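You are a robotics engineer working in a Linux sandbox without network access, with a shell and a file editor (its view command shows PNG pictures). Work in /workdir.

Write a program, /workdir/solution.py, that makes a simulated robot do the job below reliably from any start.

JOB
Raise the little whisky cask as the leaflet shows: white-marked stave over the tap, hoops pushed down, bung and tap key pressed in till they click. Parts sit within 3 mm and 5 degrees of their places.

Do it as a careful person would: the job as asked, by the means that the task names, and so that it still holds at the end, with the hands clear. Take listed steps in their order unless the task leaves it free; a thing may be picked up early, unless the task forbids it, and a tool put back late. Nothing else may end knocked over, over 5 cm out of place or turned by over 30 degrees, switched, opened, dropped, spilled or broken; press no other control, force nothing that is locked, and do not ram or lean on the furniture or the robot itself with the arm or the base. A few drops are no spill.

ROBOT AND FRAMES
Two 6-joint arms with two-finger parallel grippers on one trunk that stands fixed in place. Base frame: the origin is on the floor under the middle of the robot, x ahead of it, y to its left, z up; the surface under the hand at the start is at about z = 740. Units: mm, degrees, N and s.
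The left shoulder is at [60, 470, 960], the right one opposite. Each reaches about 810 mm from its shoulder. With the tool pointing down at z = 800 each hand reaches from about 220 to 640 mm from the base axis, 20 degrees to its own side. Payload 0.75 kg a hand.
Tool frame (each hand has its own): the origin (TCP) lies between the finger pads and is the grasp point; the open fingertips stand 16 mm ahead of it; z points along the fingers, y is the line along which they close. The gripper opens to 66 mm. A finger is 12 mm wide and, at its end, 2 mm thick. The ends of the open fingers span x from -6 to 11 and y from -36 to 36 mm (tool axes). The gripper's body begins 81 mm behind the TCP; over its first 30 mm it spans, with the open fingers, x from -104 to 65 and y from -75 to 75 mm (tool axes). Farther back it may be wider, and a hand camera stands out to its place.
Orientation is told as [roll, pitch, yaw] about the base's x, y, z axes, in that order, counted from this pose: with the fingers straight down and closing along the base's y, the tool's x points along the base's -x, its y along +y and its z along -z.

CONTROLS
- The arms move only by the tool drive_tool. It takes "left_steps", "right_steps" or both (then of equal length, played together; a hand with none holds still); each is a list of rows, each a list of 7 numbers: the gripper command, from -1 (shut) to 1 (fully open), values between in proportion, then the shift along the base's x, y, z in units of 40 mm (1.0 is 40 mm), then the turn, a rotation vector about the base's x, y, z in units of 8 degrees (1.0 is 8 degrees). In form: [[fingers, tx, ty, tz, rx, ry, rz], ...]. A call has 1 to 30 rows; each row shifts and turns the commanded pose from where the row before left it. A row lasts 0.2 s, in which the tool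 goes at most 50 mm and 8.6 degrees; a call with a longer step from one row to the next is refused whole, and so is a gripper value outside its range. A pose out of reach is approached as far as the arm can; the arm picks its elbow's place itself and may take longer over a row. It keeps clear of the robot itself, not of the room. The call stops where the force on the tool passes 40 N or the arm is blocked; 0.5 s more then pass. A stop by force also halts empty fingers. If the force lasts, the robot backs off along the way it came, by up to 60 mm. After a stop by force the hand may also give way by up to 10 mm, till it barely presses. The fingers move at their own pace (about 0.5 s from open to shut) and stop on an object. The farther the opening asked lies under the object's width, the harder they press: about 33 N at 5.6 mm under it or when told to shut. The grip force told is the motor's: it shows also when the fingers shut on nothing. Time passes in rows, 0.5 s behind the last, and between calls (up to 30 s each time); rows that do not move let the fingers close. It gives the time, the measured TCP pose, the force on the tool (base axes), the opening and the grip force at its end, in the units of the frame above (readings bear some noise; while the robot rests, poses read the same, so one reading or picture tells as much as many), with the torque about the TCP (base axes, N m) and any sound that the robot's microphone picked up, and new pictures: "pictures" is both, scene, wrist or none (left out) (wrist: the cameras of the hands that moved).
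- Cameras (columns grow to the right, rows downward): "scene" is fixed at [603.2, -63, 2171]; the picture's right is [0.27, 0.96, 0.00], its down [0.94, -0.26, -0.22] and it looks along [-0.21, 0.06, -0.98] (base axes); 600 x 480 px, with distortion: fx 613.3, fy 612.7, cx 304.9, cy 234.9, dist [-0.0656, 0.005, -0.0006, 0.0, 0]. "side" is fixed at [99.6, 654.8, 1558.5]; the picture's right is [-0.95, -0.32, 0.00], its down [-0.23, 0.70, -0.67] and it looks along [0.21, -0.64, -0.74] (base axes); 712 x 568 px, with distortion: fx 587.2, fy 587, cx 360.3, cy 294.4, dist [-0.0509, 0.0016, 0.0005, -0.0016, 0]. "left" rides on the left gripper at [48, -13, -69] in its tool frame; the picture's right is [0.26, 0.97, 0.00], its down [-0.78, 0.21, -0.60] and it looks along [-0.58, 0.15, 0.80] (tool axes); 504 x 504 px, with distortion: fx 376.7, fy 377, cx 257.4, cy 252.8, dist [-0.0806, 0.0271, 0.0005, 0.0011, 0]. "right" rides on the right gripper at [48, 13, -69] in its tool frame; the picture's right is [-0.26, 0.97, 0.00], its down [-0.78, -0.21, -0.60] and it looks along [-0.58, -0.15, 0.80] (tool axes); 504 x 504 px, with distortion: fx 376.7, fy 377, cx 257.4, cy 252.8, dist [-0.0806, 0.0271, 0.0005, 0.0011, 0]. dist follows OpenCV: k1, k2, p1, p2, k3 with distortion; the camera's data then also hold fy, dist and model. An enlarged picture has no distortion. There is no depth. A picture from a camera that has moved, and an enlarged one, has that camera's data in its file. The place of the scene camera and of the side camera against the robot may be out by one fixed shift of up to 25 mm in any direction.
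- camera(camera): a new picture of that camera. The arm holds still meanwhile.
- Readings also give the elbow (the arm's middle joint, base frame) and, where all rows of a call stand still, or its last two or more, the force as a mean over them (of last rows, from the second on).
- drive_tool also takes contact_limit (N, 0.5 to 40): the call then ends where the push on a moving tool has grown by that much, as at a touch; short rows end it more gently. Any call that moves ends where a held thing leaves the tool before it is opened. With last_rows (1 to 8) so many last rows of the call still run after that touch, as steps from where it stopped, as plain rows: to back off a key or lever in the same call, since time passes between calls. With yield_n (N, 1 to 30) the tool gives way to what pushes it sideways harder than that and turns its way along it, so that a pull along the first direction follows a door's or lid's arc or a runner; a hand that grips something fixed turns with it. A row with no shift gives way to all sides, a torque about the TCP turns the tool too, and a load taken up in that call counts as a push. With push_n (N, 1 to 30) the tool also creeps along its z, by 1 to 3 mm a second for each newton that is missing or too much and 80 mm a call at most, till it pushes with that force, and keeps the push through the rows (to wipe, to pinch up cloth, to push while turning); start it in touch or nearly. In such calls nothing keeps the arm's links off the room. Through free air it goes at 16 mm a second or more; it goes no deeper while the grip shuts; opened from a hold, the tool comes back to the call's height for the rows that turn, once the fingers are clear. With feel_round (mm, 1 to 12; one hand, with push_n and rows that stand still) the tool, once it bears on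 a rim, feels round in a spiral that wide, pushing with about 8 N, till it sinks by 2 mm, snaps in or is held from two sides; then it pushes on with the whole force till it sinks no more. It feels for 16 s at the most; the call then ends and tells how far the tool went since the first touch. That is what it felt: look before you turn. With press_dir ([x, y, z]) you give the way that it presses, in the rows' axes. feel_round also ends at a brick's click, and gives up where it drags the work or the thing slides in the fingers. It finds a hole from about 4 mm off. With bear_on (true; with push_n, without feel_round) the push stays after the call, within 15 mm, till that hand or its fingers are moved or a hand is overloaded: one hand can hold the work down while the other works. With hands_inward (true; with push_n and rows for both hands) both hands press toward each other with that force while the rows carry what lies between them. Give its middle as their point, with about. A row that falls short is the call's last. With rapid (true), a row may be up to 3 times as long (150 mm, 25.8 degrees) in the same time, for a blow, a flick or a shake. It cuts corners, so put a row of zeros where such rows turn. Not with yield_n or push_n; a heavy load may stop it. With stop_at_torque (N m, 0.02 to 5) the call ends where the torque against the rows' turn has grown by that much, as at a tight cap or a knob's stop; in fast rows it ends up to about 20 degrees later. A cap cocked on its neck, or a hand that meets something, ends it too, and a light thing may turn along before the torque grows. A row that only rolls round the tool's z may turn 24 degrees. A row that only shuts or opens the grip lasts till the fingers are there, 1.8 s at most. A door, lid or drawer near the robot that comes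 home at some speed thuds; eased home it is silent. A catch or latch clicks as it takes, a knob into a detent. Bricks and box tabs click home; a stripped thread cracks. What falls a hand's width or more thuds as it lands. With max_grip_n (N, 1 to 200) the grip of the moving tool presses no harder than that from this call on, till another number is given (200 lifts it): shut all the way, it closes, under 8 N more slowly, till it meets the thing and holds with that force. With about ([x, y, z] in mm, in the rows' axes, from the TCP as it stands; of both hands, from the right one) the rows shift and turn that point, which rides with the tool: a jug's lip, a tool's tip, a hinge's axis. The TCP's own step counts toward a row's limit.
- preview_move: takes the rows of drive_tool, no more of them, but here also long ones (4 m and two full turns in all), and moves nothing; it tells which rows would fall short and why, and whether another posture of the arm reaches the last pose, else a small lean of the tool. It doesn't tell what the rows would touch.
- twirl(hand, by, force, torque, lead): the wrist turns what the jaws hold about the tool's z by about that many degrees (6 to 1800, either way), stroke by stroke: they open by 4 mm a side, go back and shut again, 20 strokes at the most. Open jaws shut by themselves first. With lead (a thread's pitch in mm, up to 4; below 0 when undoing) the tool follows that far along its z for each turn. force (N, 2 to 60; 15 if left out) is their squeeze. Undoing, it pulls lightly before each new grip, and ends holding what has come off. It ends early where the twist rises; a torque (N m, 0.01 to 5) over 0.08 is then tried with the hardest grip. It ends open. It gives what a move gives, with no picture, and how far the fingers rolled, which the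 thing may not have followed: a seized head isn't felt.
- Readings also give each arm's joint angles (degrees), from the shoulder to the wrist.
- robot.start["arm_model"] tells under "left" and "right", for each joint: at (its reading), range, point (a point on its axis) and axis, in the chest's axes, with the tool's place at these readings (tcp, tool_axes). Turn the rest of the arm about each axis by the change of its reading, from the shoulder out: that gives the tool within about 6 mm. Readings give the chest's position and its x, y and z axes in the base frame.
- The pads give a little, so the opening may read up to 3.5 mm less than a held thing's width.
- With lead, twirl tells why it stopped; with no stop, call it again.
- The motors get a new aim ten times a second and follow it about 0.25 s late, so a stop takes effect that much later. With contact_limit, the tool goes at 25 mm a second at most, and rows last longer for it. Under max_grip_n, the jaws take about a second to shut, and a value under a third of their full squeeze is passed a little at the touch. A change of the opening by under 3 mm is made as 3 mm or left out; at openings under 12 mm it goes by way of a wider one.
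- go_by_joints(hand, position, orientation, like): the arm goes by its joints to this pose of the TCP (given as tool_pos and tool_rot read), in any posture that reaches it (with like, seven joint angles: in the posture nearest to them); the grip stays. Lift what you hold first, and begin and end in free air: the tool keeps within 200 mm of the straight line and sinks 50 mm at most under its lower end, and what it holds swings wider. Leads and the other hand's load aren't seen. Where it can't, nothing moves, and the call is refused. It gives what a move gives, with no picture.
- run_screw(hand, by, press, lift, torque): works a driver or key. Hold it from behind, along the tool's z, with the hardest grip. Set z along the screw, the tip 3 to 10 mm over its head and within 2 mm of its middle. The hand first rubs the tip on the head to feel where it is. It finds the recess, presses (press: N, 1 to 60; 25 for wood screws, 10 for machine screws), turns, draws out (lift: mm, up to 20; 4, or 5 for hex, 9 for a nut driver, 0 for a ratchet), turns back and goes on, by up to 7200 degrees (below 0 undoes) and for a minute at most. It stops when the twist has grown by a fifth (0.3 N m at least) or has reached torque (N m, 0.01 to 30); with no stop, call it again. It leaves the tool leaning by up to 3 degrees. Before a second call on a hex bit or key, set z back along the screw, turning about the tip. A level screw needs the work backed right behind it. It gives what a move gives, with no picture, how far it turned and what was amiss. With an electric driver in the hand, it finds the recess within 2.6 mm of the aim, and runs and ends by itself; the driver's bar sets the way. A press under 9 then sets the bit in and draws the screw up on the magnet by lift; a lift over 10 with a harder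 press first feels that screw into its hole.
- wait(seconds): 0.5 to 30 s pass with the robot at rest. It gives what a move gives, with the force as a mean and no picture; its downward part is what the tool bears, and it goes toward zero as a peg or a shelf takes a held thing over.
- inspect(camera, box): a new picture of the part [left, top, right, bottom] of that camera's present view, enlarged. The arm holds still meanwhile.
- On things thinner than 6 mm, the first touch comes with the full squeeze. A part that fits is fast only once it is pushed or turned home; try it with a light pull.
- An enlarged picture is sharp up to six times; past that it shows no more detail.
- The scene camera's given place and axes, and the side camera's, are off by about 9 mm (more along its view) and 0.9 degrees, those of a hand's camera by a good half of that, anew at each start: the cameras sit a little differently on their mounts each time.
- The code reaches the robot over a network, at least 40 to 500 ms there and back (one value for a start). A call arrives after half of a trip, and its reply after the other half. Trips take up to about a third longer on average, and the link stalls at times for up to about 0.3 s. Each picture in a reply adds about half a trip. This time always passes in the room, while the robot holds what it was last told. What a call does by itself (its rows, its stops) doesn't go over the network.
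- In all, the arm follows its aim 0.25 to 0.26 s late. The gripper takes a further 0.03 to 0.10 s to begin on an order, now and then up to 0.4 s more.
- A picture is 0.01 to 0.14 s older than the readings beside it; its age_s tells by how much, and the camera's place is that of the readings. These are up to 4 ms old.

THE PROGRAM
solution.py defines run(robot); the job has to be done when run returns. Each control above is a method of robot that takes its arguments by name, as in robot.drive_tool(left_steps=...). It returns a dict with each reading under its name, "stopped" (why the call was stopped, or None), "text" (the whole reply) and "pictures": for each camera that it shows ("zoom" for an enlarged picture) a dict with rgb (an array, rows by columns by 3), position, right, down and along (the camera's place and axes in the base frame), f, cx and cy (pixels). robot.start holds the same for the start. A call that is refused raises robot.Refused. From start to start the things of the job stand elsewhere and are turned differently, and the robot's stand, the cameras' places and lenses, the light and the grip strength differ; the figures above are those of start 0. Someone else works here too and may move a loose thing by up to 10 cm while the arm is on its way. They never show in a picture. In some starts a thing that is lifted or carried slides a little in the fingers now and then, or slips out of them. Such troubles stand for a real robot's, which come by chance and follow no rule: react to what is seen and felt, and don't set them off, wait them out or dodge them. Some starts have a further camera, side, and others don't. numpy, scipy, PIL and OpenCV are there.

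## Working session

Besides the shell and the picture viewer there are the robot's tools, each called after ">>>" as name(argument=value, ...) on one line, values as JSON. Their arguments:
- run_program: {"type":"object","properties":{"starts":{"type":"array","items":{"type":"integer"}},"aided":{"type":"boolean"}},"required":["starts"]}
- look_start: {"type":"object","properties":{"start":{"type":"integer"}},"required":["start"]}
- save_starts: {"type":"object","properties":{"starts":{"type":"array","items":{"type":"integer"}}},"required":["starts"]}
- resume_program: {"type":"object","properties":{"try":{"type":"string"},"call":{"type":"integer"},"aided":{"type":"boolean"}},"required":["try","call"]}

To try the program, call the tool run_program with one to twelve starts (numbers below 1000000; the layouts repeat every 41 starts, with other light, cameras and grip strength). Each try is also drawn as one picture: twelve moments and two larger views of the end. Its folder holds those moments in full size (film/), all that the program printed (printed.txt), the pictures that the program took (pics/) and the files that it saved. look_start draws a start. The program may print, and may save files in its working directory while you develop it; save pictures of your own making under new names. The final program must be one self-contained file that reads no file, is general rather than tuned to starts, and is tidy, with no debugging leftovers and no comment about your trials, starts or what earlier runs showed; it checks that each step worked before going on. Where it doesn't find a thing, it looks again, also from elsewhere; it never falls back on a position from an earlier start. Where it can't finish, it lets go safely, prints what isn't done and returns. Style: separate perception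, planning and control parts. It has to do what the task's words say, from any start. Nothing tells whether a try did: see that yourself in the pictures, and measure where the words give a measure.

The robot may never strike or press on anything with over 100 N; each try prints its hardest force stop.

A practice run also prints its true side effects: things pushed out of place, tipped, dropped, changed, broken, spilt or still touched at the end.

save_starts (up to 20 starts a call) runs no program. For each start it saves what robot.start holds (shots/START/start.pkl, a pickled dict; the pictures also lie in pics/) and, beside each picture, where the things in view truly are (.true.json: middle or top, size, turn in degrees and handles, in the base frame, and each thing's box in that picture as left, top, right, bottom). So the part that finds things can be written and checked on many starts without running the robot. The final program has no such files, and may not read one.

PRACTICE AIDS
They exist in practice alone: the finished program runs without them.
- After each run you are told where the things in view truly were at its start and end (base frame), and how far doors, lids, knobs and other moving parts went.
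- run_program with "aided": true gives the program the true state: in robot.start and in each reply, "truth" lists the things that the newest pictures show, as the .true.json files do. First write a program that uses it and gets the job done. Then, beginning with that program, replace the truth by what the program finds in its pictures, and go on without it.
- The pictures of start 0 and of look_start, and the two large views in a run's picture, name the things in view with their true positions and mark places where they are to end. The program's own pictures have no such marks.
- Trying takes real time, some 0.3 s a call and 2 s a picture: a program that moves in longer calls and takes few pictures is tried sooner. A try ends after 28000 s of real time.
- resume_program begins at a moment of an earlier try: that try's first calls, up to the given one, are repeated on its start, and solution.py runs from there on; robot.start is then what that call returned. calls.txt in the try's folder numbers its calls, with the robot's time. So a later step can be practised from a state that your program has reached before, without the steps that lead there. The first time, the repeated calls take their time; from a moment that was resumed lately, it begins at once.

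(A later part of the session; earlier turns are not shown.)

```bash
cd /workdir && cat tmp/lg.sh tmp/sum.sh; cat src/dev_extra.py; ls runs 2>/dev/null | tail -30; ls tries 2>/dev/null | tail -30
```

```text
#!/bin/bash
# lg.sh RUN FROM TO [regex to drop]
grep -v "${4:-look\|travel\|   line\|settle\|pressing}" /workdir/runs/$1/log.txt | awk -v a=$2 -v b=$3 '$1>=a && $1<=b {$2=""; print}' | sed 's/TRUE-seen/T/; s/, /,/g; s/ c 1.00//' | cut -c1-150
#!/bin/bash
# sum.sh RUNNO : last home readings, snaps, mishaps
for d in /workdir/runs/$1_start*; do echo -n "$(basename $d) snaps $(grep -c 'click True' $d/log.txt) low $(grep -c 'lowered False' $d/log.txt) mis $(grep -c MISHAP $d/log.txt) "; for t in "large hoop" "medium hoop" "small hoop" "lid" "bung" "tap key"; do grep "at_rest $t" $d/log.txt | tail -1 | sed 's/.*home\[[^,]*,[^,]*, \([^]]*\)\].*/[\1]/; s/, /,/g; s/,-\?0.0\]/]/' | cut -c1-40 | tr '\n' ' '; done; echo; done
def dev_work(job):
    job.to_do = list(job.to_do[:1]); job.work()
026_start64
026_start66
026_start80
026_start85
026_start93
026_start99
027_start54
028_start103
028_start41
028_start42
028_start61
028_start63
028_start65
028_start67
028_start68
028_start69
028_start70
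028_start84
028_start95
029_start103
029_start42
029_start61
029_start63
029_start68
029_start70
029_start84
029_start95
030_start68
031_start42
032_start103
```

```bash
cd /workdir; ls runs/032_start103; tmp/lg.sh 032_start103 0 3000 | head -120
```

```text
calls.txt
film
film.png
hang.txt
log.pkl
log.txt
pics
printed.txt
solution.py
0  RESTORED /workdir/runs/029_start103/ck_280_470_1149_491_-248_903.pkl
4  at_rest stave0>0 2 sup 0.90 n 39 home[1.0,0.0,0.1,0.1,0.0,-1.0]
4  at_rest stave1>1 2 sup 0.91 n 33 home[0.6,-0.0,0.0,0.0,0.0,-0.2]
4  at_rest stave2>6 2 sup 0.96 n 45 home[-1.5,-0.4,0.1,0.1,-0.0,0.5]
4  at_rest stave3>2 2 sup 0.37 n 30 c 0.49 BAD home[0.7,-0.1,0.0,0.1,0.0,-0.1]
4  at_rest stave4>4 2 sup 0.98 n 62 home[-0.9,-0.1,0.0,0.3,-0.0,-0.3]
4  at_rest stave5>11 2 sup 0.98 n 45 home[0.7,0.0,0.0,-0.0,-0.0,-0.6]
4  at_rest stave6>5 2 sup 0.94 n 47 home[-1.5,-0.1,0.1,0.4,-0.0,-0.2]
4  at_rest stave7>10 2 sup 0.85 n 60 home[-0.4,0.1,0.0,-0.0,-0.0,-0.4]
4  at_rest stave8>7 2 sup 0.83 n 41 home[-2.9,-0.2,0.1,0.3,-0.0,-0.0]
4  at_rest stave9>3 2 sup 0.98 n 47 home[0.4,-0.2,0.0,0.3,0.0,0.1]
4  at_rest stave10>8 2 sup 0.86 n 43 home[-1.0,-0.0,-0.0,0.0,-0.0,-0.2]
4  at_rest stave11>9 2 sup 0.92 n 49 home[0.3,-0.0,-0.0,-0.0,0.0,0.4]
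8  at_rest stave3>2 2 sup 0.49 n 53 c 0.75 BAD home[-4.4,0.0,-0.0,-0.0,-0.0,-0.1]
12  at_rest stave3>2 2 sup 0.60 n 50 c 0.54 BAD home[0.8,-0.2,0.0,0.2,0.0,-0.6]
12  SEARCH ['stave3>2']
16  FOUND stave3>2 [39.8,-135.6,4.5] yaw -0 tilt 90
20  at_rest stave3>2 2 sup 0.61 n 119 c 0.79 BAD [39.9,-135.7,4.5] yaw -0 tilt 90
24  at_rest stave3>2 2 sup 0.50 n 137 c 0.79 BAD [37.0,-135.5,4.5] yaw 3 tilt 90
24  SEARCH ['stave3>2']
28  FOUND stave3>2 [43.1,-275.5,4.5] yaw -178 tilt 90
29  TAKE right stave3>2 grip 365 slant 0 [43.1,-275.5,4.5] yaw -178 tilt 90
31  at_rest stave3>2 1 sup 0.79 n 75 c 0.99 [42.5,-275.5,4.5] yaw -178 tilt 90
37  shut 26.4
43  in_fingers 2 sup 0.66 n 118 [0.9,1.0,0.3,-0.1,-0.4,-0.2]
45  lowered True [-0.9,-1.5,1.3,-0.1,0.1,-0.0]
46  STOPPED stopped in row 2 (right hand): the force on the tool passed its limit at 40 N (the readings are from after the stop); the commanded pose i
46  TEXT stops so far: 1,the hardest at 40 N | stopped in row 2 (right hand): the force on the tool passed its limit at 40 N (the readings are from af
46  MISHAP stopped in row 2 (right hand): the force on the tool passed its limit at 40 N (the readings are from after the stop); the commanded pose is
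47  TEXT stops so far: 1,the hardest at 40 N
48  STOPPED stopped in row 17 (right hand): the arm was blocked (hand on something outside); the commanded pose is now the measured one
48  TEXT stops so far: 2,the hardest at 40 N | stopped in row 17 (right hand): the arm was blocked (hand on something outside); the commanded pose is 
48  MISHAP stopped in row 17 (right hand): the arm was blocked (hand on something outside); the commanded pose is now the measured one
49  TEXT stops so far: 2,the hardest at 40 N
50  TEXT stops so far: 2,the hardest at 40 N
51  TEXT stops so far: 2,the hardest at 40 N
53  TEXT stops so far: 2,the hardest at 40 N
54  at_rest stave0>0 2 sup 0.45 n 44 c 0.74 BAD home[1.2,-0.6,-1.0,12.6,0.1,-0.4]
54  at_rest stave1>1 2 sup 0.37 n 60 c 0.43 BAD home[-5.1,0.1,-0.0,-0.0,-0.0,0.4]
54  at_rest stave2>6 2 sup 0.98 n 41 home[-1.0,-0.1,-0.1,0.1,-0.0,0.2]
54  at_rest stave3>2 2 sup 0.34 n 59 c -0.08 BAD [58.6,-280.5,4.5] yaw -169 tilt 90
54  at_rest stave4>4 2 sup 0.92 n 71 home[-0.4,-0.6,-0.5,5.1,0.0,-0.3]
54  at_rest stave5>11 2 sup 0.43 n 63 c 0.29 BAD home[1.6,-0.2,-0.0,0.2,0.0,0.9]
54  at_rest stave6>5 2 sup 0.80 n 59 home[-1.1,-0.2,-0.1,0.3,-0.0,-0.1]
54  at_rest stave7>10 2 sup 0.90 n 49 home[2.6,-0.0,-0.0,0.1,0.0,1.0]
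54  at_rest stave8>7 2 sup 0.97 n 78 home[-2.3,-0.5,-0.5,9.3,0.1,-1.3]
54  at_rest stave9>3 2 sup 0.45 n 69 c 0.67 BAD home[3.2,0.1,-0.6,7.3,0.0,0.0]
54  at_rest stave10>8 2 sup 0.92 n 65 home[-0.3,-0.6,-0.7,12.7,-0.0,0.0]
54  at_rest stave11>9 2 sup 0.71 n 86 home[0.1,-0.9,-0.8,13.3,-0.1,0.6]
55  TEXT stops so far: 2,the hardest at 40 N
57  TEXT stops so far: 2,the hardest at 40 N
58  at_rest stave0>0 2 sup 0.32 n 66 c 0.20 BAD home[-3.8,0.1,0.0,-0.1,-0.0,0.2]
59  TEXT stops so far: 2,the hardest at 40 N
61  TEXT stops so far: 2,the hardest at 40 N
62  at_rest stave0>0 2 sup 0.35 n 103 c 0.52 BAD home[-3.4,-0.9,-1.1,13.1,0.0,-0.4]
62  SEARCH ['stave0>0']
63  TEXT stops so far: 2,the hardest at 40 N
65  TEXT stops so far: 2,the hardest at 40 N
67  TEXT stops so far: 2,the hardest at 40 N
69  TEXT stops so far: 2,the hardest at 40 N
71  TEXT stops so far: 2,the hardest at 40 N
73  TEXT stops so far: 2,the hardest at 40 N
75  TEXT stops so far: 2,the hardest at 40 N
77  TEXT stops so far: 2,the hardest at 40 N
79  TEXT stops so far: 2,the hardest at 40 N
81  TEXT stops so far: 2,the hardest at 40 N
83  TEXT stops so far: 2,the hardest at 40 N
85  TEXT stops so far: 2,the hardest at 40 N
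87  TEXT stops so far: 2,the hardest at 40 N
89  TEXT stops so far: 2,the hardest at 40 N
91  TEXT stops so far: 2,the hardest at 40 N
93  TEXT stops so far: 2,the hardest at 40 N
95  TEXT stops so far: 2,the hardest at 40 N
97  TEXT stops so far: 2,the hardest at 40 N
99  TEXT stops so far: 2,the hardest at 40 N
101  TEXT stops so far: 2,the hardest at 40 N
103  TEXT stops so far: 2,the hardest at 40 N
105  TEXT stops so far: 2,the hardest at 40 N
107  TEXT stops so far: 2,the hardest at 40 N
109  TEXT stops so far: 2,the hardest at 40 N
111  TEXT stops so far: 2,the hardest at 40 N
113  TEXT stops so far: 2,the hardest at 40 N
115  TEXT stops so far: 2,the hardest at 40 N
117  TEXT stops so far: 2,the hardest at 40 N
119  TEXT stops so far: 2,the hardest at 40 N
121  TEXT stops so far: 2,the hardest at 40 N
123  TEXT stops so far: 2,the hardest at 40 N
124  TEXT stops so far: 2,the hardest at 40 N
125  TEXT stops so far: 2,the hardest at 40 N
127  TEXT stops so far: 2,the hardest at 40 N
128  TEXT stops so far: 2,the hardest at 40 N
130  TEXT stops so far: 2,the hardest at 40 N
131  TEXT stops so far: 2,the hardest at 40 N
133  TEXT stops so far: 2,the hardest at 40 N
135  TEXT stops so far: 2,the hardest at 40 N
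137  TEXT stops so far: 2,the hardest at 40 N
139  TEXT stops so far: 2,the hardest at 40 N
140  TEXT stops so far: 2,the hardest at 40 N
142  TEXT stops so far: 2,the hardest at 40 N
143  MISHAP the stave was not found
144  TEXT stops so far: 2,the hardest at 40 N
146  TEXT stops so far: 2,the hardest at 40 N
147  at_rest stave1>1 2 sup 0.27 n 75 c 0.33 BAD home[0.1,-0.1,0.0,0.1,-0.0,0.2]
147  at_rest stave2>6 2 sup 0.98 n 53 home[-1.8,-0.2,-0.2,0.0,-0.0,-0.6]
147  at_rest stave3>2 2 sup 0.20 n 44 c -0.10 BAD [44.6,-272.5,4.5] yaw -173 tilt 90
147  at_rest stave4>4 2 sup 0.91 n 68 home[-0.4,-0.6,-0.6,5.1,0.0,-0.1]
147  at_rest stave5>11 2 sup 0.47 n 51 c 0.46 BAD home[-0.4,0.2,0.1,-0.4,0.0,-0.1]
147  at_rest stave6>5 2 sup 0.86 n 49 home[-0.9,-0.1,-0.2,0.3,-0.0,0.2]
147  at_rest stave7>10 2 sup 0.94 n 54 home[2.7,0.0,-0.1,0.1,0.0,1.0]
147  at_rest stave8>7 2 sup 0.94 n 83 home[-2.2,-0.5,-0.6,9.3,0.1,-1.3]
147  at_rest stave9>3 2 sup 0.39 n 82 c 0.71 BAD home[4.3,-0.3,-1.0,11.7,-0.1,0.7]
147  at_rest stave10>8 2 sup 0.84 n 70 home[-0.3,-0.6,-0.8,12.7,0.0,-0.1]
147  at_rest stave11>9 2 sup 0.87 n 82 home[0.1,-0.9,-0.8,13.3,-0.1,0.7]
148  TEXT stops so far: 2,the hardest at 40 N
150  TEXT stops so far: 2,the hardest at 40 N
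151  at_rest stave1>1 2 sup 0.32 n 76 c 0.24 BAD home[1.1,-0.0,0.0,0.1,0.0,0.1]
152  TEXT stops so far: 2,the hardest at 40 N
154  TEXT stops so far: 2,the hardest at 40 N
155  at_rest stave1>1 2 sup 0.33 n 87 c 0.62 BAD home[3.7,-0.1,-0.1,0.3,0.0,-0.3]
155  SEARCH ['stave1>1']
```

```bash
cd /workdir && cat src/70_job.py
```

```text
# ======================================================================================
# The job
# ======================================================================================

class Cooper:
    def __init__(self, robot):
        self.world = World(robot.start)
        self.hands = {arm: Hand(robot, self.world, arm) for arm in self.world.arms}
        for arm, hand in self.hands.items():
            hand.partner = self.hands[self.world.other(arm)]
        self.lookout = Lookout(self.world, list(self.hands.values()))
        self.marked, self.order = None, []
        world = self.world
        self.to_do = [("finding the cask's stand", self.get_bearings), ("finding the parts", self.find_parts),
                      ("raising the staves", self.raise_staves), ("closing the ring", self.close_ring)]
        self.to_do += [("fitting the " + hoop.name, functools.partial(self.fit_hoop, hoop)) for hoop in world.hoops]
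        self.to_do += [("pressing in the " + thing.name, functools.partial(self.press_in, thing))
                       for thing in (world.lid, world.bung, world.key)]

    def get_bearings(self):
        left, right = self.hands.values()
        left.find_the_bench(USUAL_STAND)
        right.find_the_bench(left.arm.stand)
        shots = right.calibrate() + left.calibrate()
        self.marked = self.lookout.find_marked_stave(shots)
        self.marked.looks = PAINTED_STAVE
        self.lookout.measure_leaflet(shots)

    def find_parts(self):
        world = self.world
        self.lookout.search_table([world.lid, *world.hoops, world.bung, world.key], world.arms[0].tool.t)
        self.order = stave_order(world, self.marked)

    def set_down(self, hand, station):
        """Bring the held thing to a station, with a look at the grip before each try."""
        thing = hand.arm.held
        hand.reach(station.above[0] @ hand.arm.grip)
        for misses in range(6):
            hand.feel()
            if not self.lookout.check_grip(hand) and thing.shape in HOOPS:
                raise Mishap(f"the {thing.name} does not show in the fingers")
            way = varied(self.world, thing, station, misses)
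            if hand.lower(way):
                return
            hand.lift(way)
        raise Mishap(f"the {thing.name} does not go down")

    def transfer(self, thing, move):
        """Take a thing and put it at the move's end; if that fails, put it back."""
        hand, thing.pose = self.hands[move.arm], move.start.pose
        if thing.on_table:
            hand.partner.park()
        try:
            hand.take(thing, move.grip)
            if not hand.lift(move.start) and not self.lookout.check_grip(hand):
                raise Mishap(f"the {thing.name} has caught on something")
            self.set_down(hand, move.end)
            if thing.shape is HOOPS[-1] and not thing.on_table:
                hand.wedge_hoop(move.grip.opening)
        except Mishap:
            thing.failed_grips.append((move.arm, move.start.pose @ move.grip.pose))
            with contextlib.suppress(Mishap):
                if move.arm.held:
                    hand.feel()
                    hand.reach(move.start.above[0] @ move.arm.grip)
                    hand.lower(move.start)
            raise
        finally:
            hand.let_go(move.grip.opening)

    def bring(self, thing, anew=False):
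        """Carry a thing to its home, move by move, and see where it is after each."""
        if thing.pose is None:
            self.lookout.find(thing, thing.home)
        for _ in range(9):
            if thing.has_arrived() and not anew:
                return
            moves, anew = route_home(self.world, thing, self.world.arms), False
            if not moves:
                self.lookout.find(thing, thing.pose)
                raise Mishap(f"the {thing.name} is out of reach")
            move = moves[0]
            try:
                self.transfer(thing, move)
            except Mishap as mishap:
                print("Trying again:", mishap)
                self.lookout.find(thing, move.start.pose, move.end.pose)
            else:
                if thing.shape is not STAVE or not self.look_after_stave(self.hands[move.arm], thing):
                    self.lookout.find(thing, move.end.pose, move.start.pose)
        raise Mishap(f"the {thing.name} did not get to its place")

    def look_after_stave(self, hand, stave):
        """See how a stave and its neighbours stand once it is let go; False if it does not show."""
        shots = [hand.look()]
        for other in self.world.staves:
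            if other is not stave and other.pose and length(other.pose.t - stave.pose.t) < 45:
                self.lookout.update(shots, other)
        return self.lookout.update(shots, stave)

    def put_right(self, stave):
        """Look from two sides at a stave that seems amiss; if it is, set it anew or push it onto the liner."""
        self.lookout.find(stave, stave.pose or stave.home)
        self.bring(stave)
        if stave.is_home():
            return
        push = leaning_push(self.world, stave)
        if push is None:
            self.bring(stave, anew=True)
        else:
            self.hands[push.arm].push_in(push)
            self.lookout.find(stave, stave.home)

    def raise_staves(self):
        raised = []
        for stave, place in self.order:
            stave.home = stave_seat(place)
            self.bring(stave)
            raised.append(stave)
            for other in raised:
                if not other.is_home():
                    with contextlib.suppress(Mishap):
                        self.put_right(other)

    def close_ring(self):
        staves = self.world.staves
        for _ in range(4):
            self.lookout.measure_ring(staves)
            amiss = [stave for stave in staves if not stave.is_home()]
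            if not amiss:
                return
            for stave in amiss:
                self.put_right(stave)
        raise Mishap("not all staves lean on the liner")

    def fit_hoop(self, hoop):
        """Drop the hoop over the staves, then drive it down from its highest side, again and again."""
        futile = []
        for _ in range(16):
            self.bring(hoop, anew=len(futile) % 2 == 1 and hoop.over_the_staves().max() > -0.5)
            push = None if hoop.is_home() or hoop.is_home(0.7, 3.9) else driving_push(self.world, hoop, futile)
            if push is None:
                break
            before = hoop.pose
            with contextlib.suppress(Mishap):
                self.hands[push.arm].push_down(push)
            self.lookout.find(hoop, before)
            futile = futile + [push] if length(before.step_to(hoop.pose)[2:5]) < 1 else []
        if not hoop.is_home(2.6, 4.6):
            raise Mishap(f"the {hoop.name} does not go down to its place")

    def press_in(self, thing):
        """Set a thing in its hole, then take it anew from above and press it home."""
        for force in (30, 34, 36, 36, 36):
            self.bring(thing)
            if thing.is_home() and (self.world.clicked or thing.shape is LID):
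                self.world.clicked = False
                return
            move = pressing_move(self.world, thing)
            if move is None:
                raise Mishap(f"no hand gets to the {thing.name}")
            hand, thing.pose = self.hands[move.arm], move.start.pose
            try:
                hand.take(thing, move.grip)
                hand.press_home(move.end.pose, force)
            except Mishap as mishap:
                print("Trying again:", mishap)
                thing.failed_grips.append((move.arm, move.start.pose @ move.grip.pose))
            hand.let_go(move.grip.opening)
            self.lookout.find(thing, thing.pose)
        raise Mishap(f"the {thing.name} does not go home")

    def work(self):
        setbacks = 0
        while self.to_do:
            try:
                self.to_do[0][1]()
                del self.to_do[0]
                setbacks = 0
            except Mishap as mishap:
                setbacks += 1
                if setbacks == 3:
                    print(f"Stopped, as {mishap}. Not done: {', '.join(name for name, _ in self.to_do)}.")
                    break
        for hand in self.hands.values():
            hand.park()


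def run(robot):
    Cooper(robot).work()
```

```bash
cd /workdir && awk '$1>=36 && $1<=49' runs/032_start103/log.txt | cut -c1-260; sed -n 30,52p runs/032_start103/calls.txt | cut -c1-300; cat tmp/d1.py
```

```text
  36 1274.6    settle err [0.8, 0.2, 0.3, 0.1, 0.1, 0.1]
  37 1275.9   shut 26.4
  38 1278.0    line right err [-0.0, -0.1, -0.1] F [0.6, -0.3, -3.8] w 26.4
  40 1288.3    travel right err [-0.8, -1.0, -1.0] q [70, 53, 53, -1, 75, 98]
  41 1288.3   look right False miss 0.0 doubt 0.3
  42 1295.7    travel left err [0.4, 1.3, -1.1] q [-24, 45, 87, -58, 84, 114]
  43 1295.7   look left True miss 0.8 doubt 0.3
  43 1295.7  in_fingers 2 sup 0.66 n 118 c 1.00 [0.9, 1.0, 0.3, -0.1, -0.4, -0.2] 
  44 1297.5    line right err [-0.2, 0.3, 0.2] F [-2.6, -8.1, 0.6] w 26.4
  44 1297.5    settle err [-0.2, 0.3, 0.2, -0.1, -0.1, -0.2]
  45 1302.0    line right err [-0.8, -1.4, 2.6] F [-2.0, -6.2, 9.2] w 26.4
  45 1302.0  lowered True [-0.9, -1.5, 1.3, -0.1, 0.1, -0.0]
  46 1302.9 STOPPED stopped in row 2 (right hand): the force on the tool passed its limit at 40 N (the readings are from after the stop); the commanded pose is now the measured one
  46 1302.9 TEXT stops so far: 1, the hardest at 40 N | stopped in row 2 (right hand): the force on the tool passed its limit at 40 N (the readings are from after the stop); the commanded pose is now the measured one
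  46 1302.9 MISHAP stopped in row 2 (right hand): the force on the tool passed its limit at 40 N (the readings are from after the stop); the commanded pose is now the measured one
  47 1304.1 TEXT stops so far: 1, the hardest at 40 N
  48 1308.2 STOPPED stopped in row 17 (right hand): the arm was blocked (hand on something outside); the commanded pose is now the measured one
  48 1308.2 TEXT stops so far: 2, the hardest at 40 N | stopped in row 17 (right hand): the arm was blocked (hand on something outside); the commanded pose is now the measured one
  48 1308.2 MISHAP stopped in row 17 (right hand): the arm was blocked (hand on something outside); the commanded pose is now the measured one
  49 1309.5 TEXT stops so far: 2, the hardest at 40 N
30 84.8 s drive_tool
31 85.0 s camera
32 89.7 s drive_tool
33 89.9 s camera
34 94.6 s drive_tool
35 94.8 s camera
36 98.2 s drive_tool
37 98.4 s camera
38 104.4 s drive_tool
39 104.6 s camera
40 110.0 s drive_tool
41 110.2 s camera
42 113.9 s drive_tool
43 114.1 s camera
44 119.9 s drive_tool
45 120.3 s camera
46 123.7 s drive_tool
47 123.9 s camera
48 127.0 s drive_tool
49 127.2 s camera
50 130.7 s wait
51 138.0 s drive_tool
52 138.9 s drive_tool
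exec(open('/workdir/tmp/dev.py').read())
run,lo,hi=sys.argv[1],int(sys.argv[2]),int(sys.argv[3])
S=shots_of(run,lo,hi); print([s.n for s in S])
k=int(sys.argv[4]) if len(sys.argv)>4 else 420
montage([small(canvas(s),k) for s in S][:12],min(len(S),3 if len(S)<=6 else 4))
```

```bash
cd /workdir && cat src/65_hands.py src/60_servo.py
```

```text
# ======================================================================================
# Control: what one hand can do
# ======================================================================================

PARKED = np.array([0, -40, 110, 0, 85, 0.0])
FIRST_LOOKS = [(0, 0), (-20, -130), (0, 140), (120, 40), (-70, 30), (80, -220), (60, 250), (0, -60), (0, 70)]


class Hand:
    """An arm with its servo and its camera.  Every look at the bench also refines its calibration."""

    def __init__(self, robot, world, arm):
        self.world, self.arm, self.partner, self.width_held = world, arm, None, 0.0
        self.servo, self.calibration, self.first_looks = Servo(robot, world, arm), Calibration(arm), collections.deque(FIRST_LOOKS)
        self.calibration.see_fingers(Shot(robot.start["pictures"][arm.hand]))

    def shoot(self):
        arm = self.arm
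        self.servo.call("camera", camera=arm.hand)
        shot = Shot(self.servo.reply["pictures"][arm.hand])
        shot.pose, shot.blockers = arm.tool @ arm.mount, self.partner.arm.solids()
        cover_fingers(shot, arm.tool, arm.width)
        return shot

    def sight(self, shot):
        """Tie a shot to the bench by the things whose places are sure; False if too little shows."""
        sure = [(thing.looks, thing.pose) for thing in self.world.things if thing.sure]
        others = [solid for thing in self.world.things if not thing.sure for solid in thing.solids()]
        doubt = float(np.clip(self.calibration.doubt(self.arm.q)[0], 1.0, 12))
        told = shot.pose
        fit = locate_camera(shot, FIXTURES + sure, others, [doubt] * 3 + [doubt / 3] * 3, 50 if doubt > 2.5 else 8)
        if fit.support < (0.68 if doubt > 2.5 else 0.5) or (fit.support - 0.25) * np.sqrt(fit.count) < 3:
            shot.pose = told
            return False
        self.calibration.see_bench(shot.pose, fit.information)
        return True

    def look(self):
        shot = self.shoot()
        self.sight(shot)
        return shot

    def room(self, shy=True, width=None):
        arm = self.arm
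        load = arm.grip.local(arm.held.shape.skin) if arm.held else ()
        solids = self.world.solids([arm.held]) + [LOOSE_LAYER]
        return Room(arm, solids, width or arm.width, load, self.partner.arm if shy else None)

    def move(self, q, speed=170):
        """To a posture through free air; the other hand makes way if it has to."""
        if not np.isfinite(q).all():
            raise Mishap("a pose is out of reach")
        path = find_path(self.room(shy=False), self.arm.q, q)
        if path is None:
            raise Mishap("there is no free way")
        corners = [self.arm.q] + path
        passed = np.vstack([between(a, b, 25) for a, b in zip(corners, path)])
        if (self.room().at(passed, 25) < self.room(shy=False).at(passed, 25)).any():
            if not self.partner.arm.held and min(travel(self.partner.arm.q, PARKED), travel(q, PARKED)) > 60:
                self.partner.move(PARKED)
            path = find_path(self.room(), self.arm.q, q)
            if path is None:
                raise Mishap("the other arm is in the way")
        self.servo.go(path, speed)

    def park(self):
        with contextlib.suppress(Mishap):
            self.move(PARKED)

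    def reach(self, tool):
        self.move(self.arm.joints_for(tool))

    def find_the_bench(self, stand):
        """Look about from high over the table's near edge till the cask's stand shows."""
        arm = self.arm
        for x, y in list(self.first_looks):
            self.first_looks.rotate(-1)
            self.calibration.begin_anew(stand)
            postures = view_postures(arm, (x, y, 130), (350, 390, 430), (45, 55, 65, 75))
            tools = arm.chain.tool(postures)
            faults = np.maximum(TABLE + 380 - tools.t[:, 2], 0) + np.maximum(tools.t[:, 0] - 340, 0)
            costs = travel(postures, arm.q) + 50 * faults + 2000 * tools.R[:, 2, 2] + 3 * np.linalg.norm(arm.stand(tools.t) - (x, y, 130), axis=1)
            self.move(postures[costs.argmin()])
            shot = self.shoot()
            if len(self.calibration.mounts) < 3:
                self.calibration.see_fingers(Shot(self.servo.reply["pictures"][arm.hand]))
            shot.pose, shot.blockers = arm.tool @ arm.mount, []
            bench = find_bench(shot, self.world.staves)
            if bench is not None:
                arm.stand, shot.pose = bench.inverse() @ arm.stand, bench.inverse() @ shot.pose
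                if self.sight(shot):
                    return
        raise Mishap("the cask's stand was not found")

    def calibrate(self):
        """Look at the bench from the postures that the calibration knows least about; the shots taken."""
        arm, dice, shots, misses = self.arm, np.random.default_rng(1), [], 0
        for _ in range(14):
            postures = view_postures(arm, (10, 40, 120), (270, 340), (45, 60, 75))
            postures = postures[(arm.tool_at(postures).R[:, 2, 2] < -0.6) & (np.abs(postures[:, 3]) < 70)]
            postures = dice.permutation(postures)[:500]
            postures = postures[self.room(shy=False).at(postures) > 30]
            doubts = self.calibration.doubt(postures)
            if doubts.max(initial=0) < 1.3:
                break
            ways = travel(postures, arm.q)
            self.move(postures[np.argmax(np.minimum(doubts, 6) * (ways > 200) / (1200 + ways))])
            shot = self.shoot()
            if self.sight(shot):
                shots.append(shot)
            elif (misses := misses + 1) == 3:
                raise Mishap("the views of the cask's stand do not agree")
        return shots

    def take(self, thing, grip):
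        """Grip a thing where it rests, after a last look at it."""
        arm, servo = self.arm, self.servo
        self.reach(standoff(thing.pose @ grip.pose))
        servo.open_to(66)
        shot, needs_two_views = self.look(), thing.shape in HOOPS and not thing.on_table
        sighting = Sighting(None) if needs_two_views else at_rest([shot], thing, self.world.solids([thing]))
        if sighting.support > (0.6 if thing.on_table else 0.7) and sighting.count > 12:
            thing.pose = sighting.pose
        elif thing.on_table and sighting.count > 12 and sighting.support < 0.5:
            raise Mishap(f"the {thing.name} is no longer where it was")
        tool = thing.pose @ grip.pose
        servo.open_to(grip.opening)
        if thing.on_table:
            servo.line(tool.shifted(18 * EZ), 60)
            servo.settle(tool.shifted(18 * EZ), 1.2, [PAD], (1, 1, 0.2))
        servo.line(tool, 40)
        if length(arm.tool(PAD) - tool(PAD)) > 7:
            raise Mishap(f"the fingers do not get round the {thing.name}")
        servo.settle(tool, 1.0, [PAD, *grip.pose.local(thing.shape.marks[:1])], (1, 1, 0.9))
        servo.shut()
        thing.sure, self.width_held = False, arm.width if grip.rough else grip.width
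        arm.held, arm.grip = thing, seated(thing.pose.inverse() @ arm.tool, grip.pose)
        self.feel()

    def feel(self):
        """Make sure by the opening that the thing is between the fingers."""
        arm = self.arm
        if arm.width < 0.2 or abs(arm.width - self.width_held + 1.5) > 3.5:
            name, arm.held = arm.held.name, None
            raise Mishap(f"the {name} is not in the fingers")

    def carry(self, pose, speed):
        self.servo.line(pose @ self.arm.grip, speed)
        self.feel()

    def lift(self, station):
        """Bring the held thing up a station's way; False if something holds it back."""
        for pose in station.above[::-1]:
            self.carry(pose, 50)
        return length(self.arm.held.pose.t - station.above[0].t) < 7

    def lower(self, station):
        """Bring the held thing down a station's way; False if something holds it up."""
        arm, thing = self.arm, self.arm.held
        marks = arm.grip.local(thing.shape.marks)
        for pose in station.above:
            self.carry(pose, 30)
            self.servo.settle(pose @ arm.grip, 0.9 if pose is station.above[-1] else 2, marks, (1, 1, 0.4))
        for pose in station.down:
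            self.carry(pose.shifted(-1.2 * EZ), 30)
            if thing.pose.t[2] - pose.t[2] > 1.5:
                self.carry(pose.shifted(-2 * EZ), 30)
            if thing.pose.t[2] - pose.t[2] > 3.5:
                return False
        return True

    def wedge_hoop(self, opening):
        """Take a tight hoop anew by its very rim, and press it on till the inner finger nears the staves' tops."""
        arm, servo, higher = self.arm, self.servo, self.arm.tool.shifted(4 * EZ)
        arm.held = None
        servo.open_to(opening)
        servo.line(higher, 20)
        servo.settle(higher, 0.8, [PAD])
        servo.shut()
        servo.press(-14 * EZ, FINGERTIP, arm.tool(FINGERTIP)[2] - CASK_TOP - 0.5)

    def press_home(self, home, force):
        """Turn the held thing the right way round in its hole and press it down."""
        thing = self.arm.held
        upright = Pose(home.R, (*home.t[:2], thing.pose.t[2]))
        if thing.shape is KEY and angle_between(home.R[:, 0], thing.pose.R[:, 0]) > 1.5:
            self.carry(upright, 20)
        self.servo.press(-force * EZ, PAD, upright.t[2] - home.t[2] + 5)

    def let_go(self, opening):
        arm, servo = self.arm, self.servo
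        arm.held = None
        servo.open_to(max(opening, arm.width))
        self.back_off(standoff(arm.tool))
        servo.open_to(66)

    def back_off(self, tool):
        """In a straight line to this pose, or as near to it as the arm gets."""
        arm, servo = self.arm, self.servo
        if np.isfinite(arm.joints_for(tool)).all():
            servo.line(tool, 60)
        else:
            servo.go([arm.q + servo.toward(tool)], 60)

    @contextlib.contextmanager
    def beside_the_cask(self, push):
        """Bring the shut fingers near the pose of a push, and away again afterwards."""
        waiting = waiting_pose(push, push.tool)
        self.servo.shut()
        self.reach(waiting)
        try:
            yield
        finally:
            self.back_off(waiting)

    def push_in(self, push):
        with self.beside_the_cask(push):
            for way in (5, -push.depth):
                self.servo.line(push.tool.shifted(way * push.outward), 25)

    def push_down(self, push):
        """Press on a hoop's rim.  Staves that stand over it guide the fingers' edge; else it has to miss their tops."""
        servo, tip = self.servo, push.tool.local(push.point)

        def press(inward):
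            servo.press(-26 * EZ - inward * push.outward, tip, self.arm.tool(tip)[2] - push.point[2] + push.depth)

        with self.beside_the_cask(push):
            if push.point[2] < GUIDED_BELOW:
                servo.line(push.tool.shifted(4 * EZ + 3 * push.outward), 30)
                servo.settle(push.tool.shifted(4 * EZ + 3 * push.outward), 1.0, [tip], (0.3, 0.3, 1))
                servo.line(push.tool.shifted(3.5 * EZ - 2.5 * push.outward), 25)
                return press(7)
            above = push.tool.shifted(2.5 * EZ)
            for _ in range(4):
                servo.line(above, 30)
                servo.settle(above, 0.6, [tip], (1, 1, 0.4), tries=7)
                landing = (self.arm.tool(tip) - push.point) @ push.outward
                press(0)
                stop = self.arm.tool(tip)
                if push.kind == BY_END or abs(stop[2] - CASK_TOP) > 1.8:
                    break
                out = max(landing, (stop - push.point) @ push.outward) + 1.0
                above = push.tool.shifted(out * push.outward + (stop[2] - push.point[2] + 3) * EZ)


# ======================================================================================
# Control: moving the soft arms
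# ======================================================================================

class Mishap(Exception):
    """A step did not go as planned."""


ROW_UNITS = np.array([40, 40, 40, 8, 8, 8.0])
ROW_TIME = 0.2
GIVE_PER_NM = np.array([0.15, 0.135, 0.113, 0.65, 0.45, 0.62])
FRICTION = np.array([0.15, 0.13, 0.34, 0.11, 0.15, 0.14])
FRICTION_PER_SAG = np.array([0.44, 0.59, 0.13, 0.23, 0.27, 0.44])
MM_PER_DEGREE = np.array([1, 1, 1, 4, 4, 4.0])


class Servo:
    """Drives one arm.  Its joints sag and stick, so the commanded posture (the aim) has to lead them."""

    def __init__(self, robot, world, arm):
        self.robot, self.world, self.arm = robot, world, arm
        self.aim, self.aim_known, self.fingers, self.reply = arm.q, False, 1.0, None

    def call(self, control, **arguments):
        try:
            self.reply = getattr(self.robot, control)(**arguments)
        except self.robot.Refused as refusal:
            raise Mishap(f"{control} was refused: {refusal}") from refusal
        for arm in self.world.arms if "left_tool_pos" in self.reply else ():
            arm.read(self.reply)
        self.world.clicked |= any(word in str(self.reply.get("heard")) for word in ("click", "snap"))
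        trouble = self.reply.get("stopped") or next((name for name in self.reply if "out of reach" in name), None)
        if trouble:
            self.aim, self.aim_known = self.arm.q, False
            if "left the tool" in trouble:
                self.arm.held = None
            raise Mishap(trouble)

    def sag(self, q):
        tool, points, axes = self.arm.chain.links(q)
        torque = 0
        for mass, centre, joints in ((0.8, points[..., 2, :], 2), (0.65, points[..., 3, :], 3), (0.8, tool((-5, 0, -116)), 6)):
            lever = (np.cross(centre[..., None, :] - points, -EZ) * axes).sum(-1) / 1000
            torque = torque + 9.81 * mass * lever * (np.arange(6) < joints)
        return GIVE_PER_NM * torque

    def friction(self, q):
        return FRICTION + FRICTION_PER_SAG * np.abs(self.sag(q))

    def aim_for(self, q, change=0.0):
        """The aim that lets the joints come to rest at q after moving by this change."""
        return q - self.sag(q) + self.friction(q) * np.clip(change / 0.06, -1, 1)

    def take_over(self):
        """Name the commanded pose outright, so that later rows count from a known one."""
        aim = self.aim_for(self.arm.q)
        pose = self.arm.chain.tool(aim)
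        with contextlib.suppress(Mishap):
            self.call("go_by_joints", hand=self.arm.hand, position=pose.t.tolist(), orientation=angles_of(pose).tolist(),
                      like=np.insert(aim * self.arm.chain.signs, 2, 0).tolist())
            self.aim, self.aim_known = aim, True

    def play(self, aims, free=True):
        """Send these aims as rows.  Where a free move ends tells how the commanded pose has crept."""
        arm, chain, fine, expected = self.arm, self.arm.chain, [self.aim], self.arm.q
        for aim in aims:
            step = chain.tool(fine[-1]).step_to(chain.tool(aim))
            parts = int(max(length(step[:3]) / 44, length(step[3:]) / 8.0)) + 1
            fine += list(np.linspace(fine[-1], aim, parts + 1)[1:])
            expected = expected + np.clip(0, aim - self.aim_for(expected, 1), aim - self.aim_for(expected, -1))
        poses = chain.tool(np.array(fine))
        rows = np.c_[np.full(len(fine) - 1, self.fingers), np.round(poses[:-1].step_to(poses[1:]) / ROW_UNITS, 6)]
        for first in range(0, len(rows), 30):
            self.call("drive_tool", **{arm.hand + "_steps": rows[first:first + 30].tolist()})
            self.aim = fine[min(first + 30, len(rows))]
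        if free:
            surprise = arm.q - expected
            self.aim = self.aim + 0.2 * surprise / max(1, length(chain.jacobian(arm.q) @ surprise * MM_PER_DEGREE) / 5)

    def go(self, postures, speed):
        """Through these postures at about this speed (mm/s), easing in and out of each."""
        if not np.isfinite(postures).all():
            raise Mishap("a pose is out of reach")
        if not self.aim_known:
            self.take_over()
        aims, here = [], self.arm.q
        for q in postures:
            poses = self.arm.chain.tool(np.linspace(here, q, 9))
            steps = poses[:-1].step_to(poses[1:]) * 8
            needed = max(np.linalg.norm(steps[:, :3], axis=1).max() / (speed * ROW_TIME),
                         np.linalg.norm(steps[:, 3:], axis=1).max() / min(7.5, speed / 12))
            pace = np.r_[0.25, 0.65, np.ones(int(needed - 0.8)), 0.65, 0.25] if needed > 1.8 else np.array([0.3, 0.7])
            aims += list(self.aim_for(here + np.outer(np.cumsum(pace) / pace.sum(), q - here), q - here))
            here = q
        self.play(aims + aims[-1:])

    def line(self, tool, speed):
        """In a straight line to a true tool pose."""
        start = self.arm.tool
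        step = start.step_to(tool)
        shares = np.linspace(0, 1, int(length(step[:3]) / 18 + length(step[3:]) / 12) + 2)[1:]
        self.go(self.arm.joints_for(start.moved(np.outer(shares, step)), -2), speed)

    def toward(self, tool, limit=np.inf):
        """The change of the joints that takes the tool toward a pose, by at most limit (mm)."""
        J = self.arm.jacobian() * MM_PER_DEGREE[:, None]
        miss = self.arm.tool.step_to(tool) * MM_PER_DEGREE
        return np.linalg.solve(J.T @ J + np.eye(6), J.T @ miss * min(1, limit / max(length(miss), 1e-6)))

    def settle(self, tool, tolerance, points=((0, 0, 0),), weights=(1, 1, 0.5), tries=5):
        """Correct what is left of a move, till these points of the tool's frame are near enough."""
        for _ in range(tries):
            if np.linalg.norm((tool(points) - self.arm.tool(points)) * weights, axis=1).max() < tolerance:
                break
            change = 0.9 * self.toward(tool, 6)
            self.play([self.aim_for(self.arm.q + change, change)] * 2)

    def press(self, force, point, depth):
        """Push a point of the tool's frame down by depth, with up to this force; a click ends the push."""
        arm, start = self.arm, self.arm.tool
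        share = sunk = gained = felt = 0.0
        with contextlib.suppress(Mishap):
            for _ in range(14):
                q = arm.joints_for(start.shifted(-sunk * EZ), -5)
                q = q if np.isfinite(q).all() else arm.q
                J = arm.jacobian(point)[:3]
                give = GIVE_PER_NM * (J.T @ force) / RAD / 1000
                share += min((depth - sunk - gained) / -(J @ give)[2], 0.4, 1 - felt)
                share = np.clip(share, 0.05, 1.9)
                aim = self.aim_for(q, 0.3 * give) + share * give
                self.play(np.linspace(self.aim, aim, 4)[1:], free=False)
                gained = start(point)[2] - arm.tool(point)[2] - sunk
                sunk, felt = sunk + gained, -self.reply[arm.hand + "_ft_force"][2] / force[2]
                if self.world.clicked or sunk > depth - 0.8 or ((felt > 0.93 or share > 1.8) and gained < 0.5):
                    break
            self.play(np.linspace(self.aim, self.aim_for(arm.q), 4)[1:], free=False)

    def set_fingers(self, command, rows):
        """Work the fingers, with the joints' springs at ease."""
        if self.fingers != command:
            self.fingers = command
            self.play([self.aim_for(self.arm.q)] * rows, free=False)

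    def open_to(self, width):
        self.set_fingers(min(width / 33 - 1, 1.0), 2)

    def shut(self):
        self.set_fingers(-1.0, 3)
```

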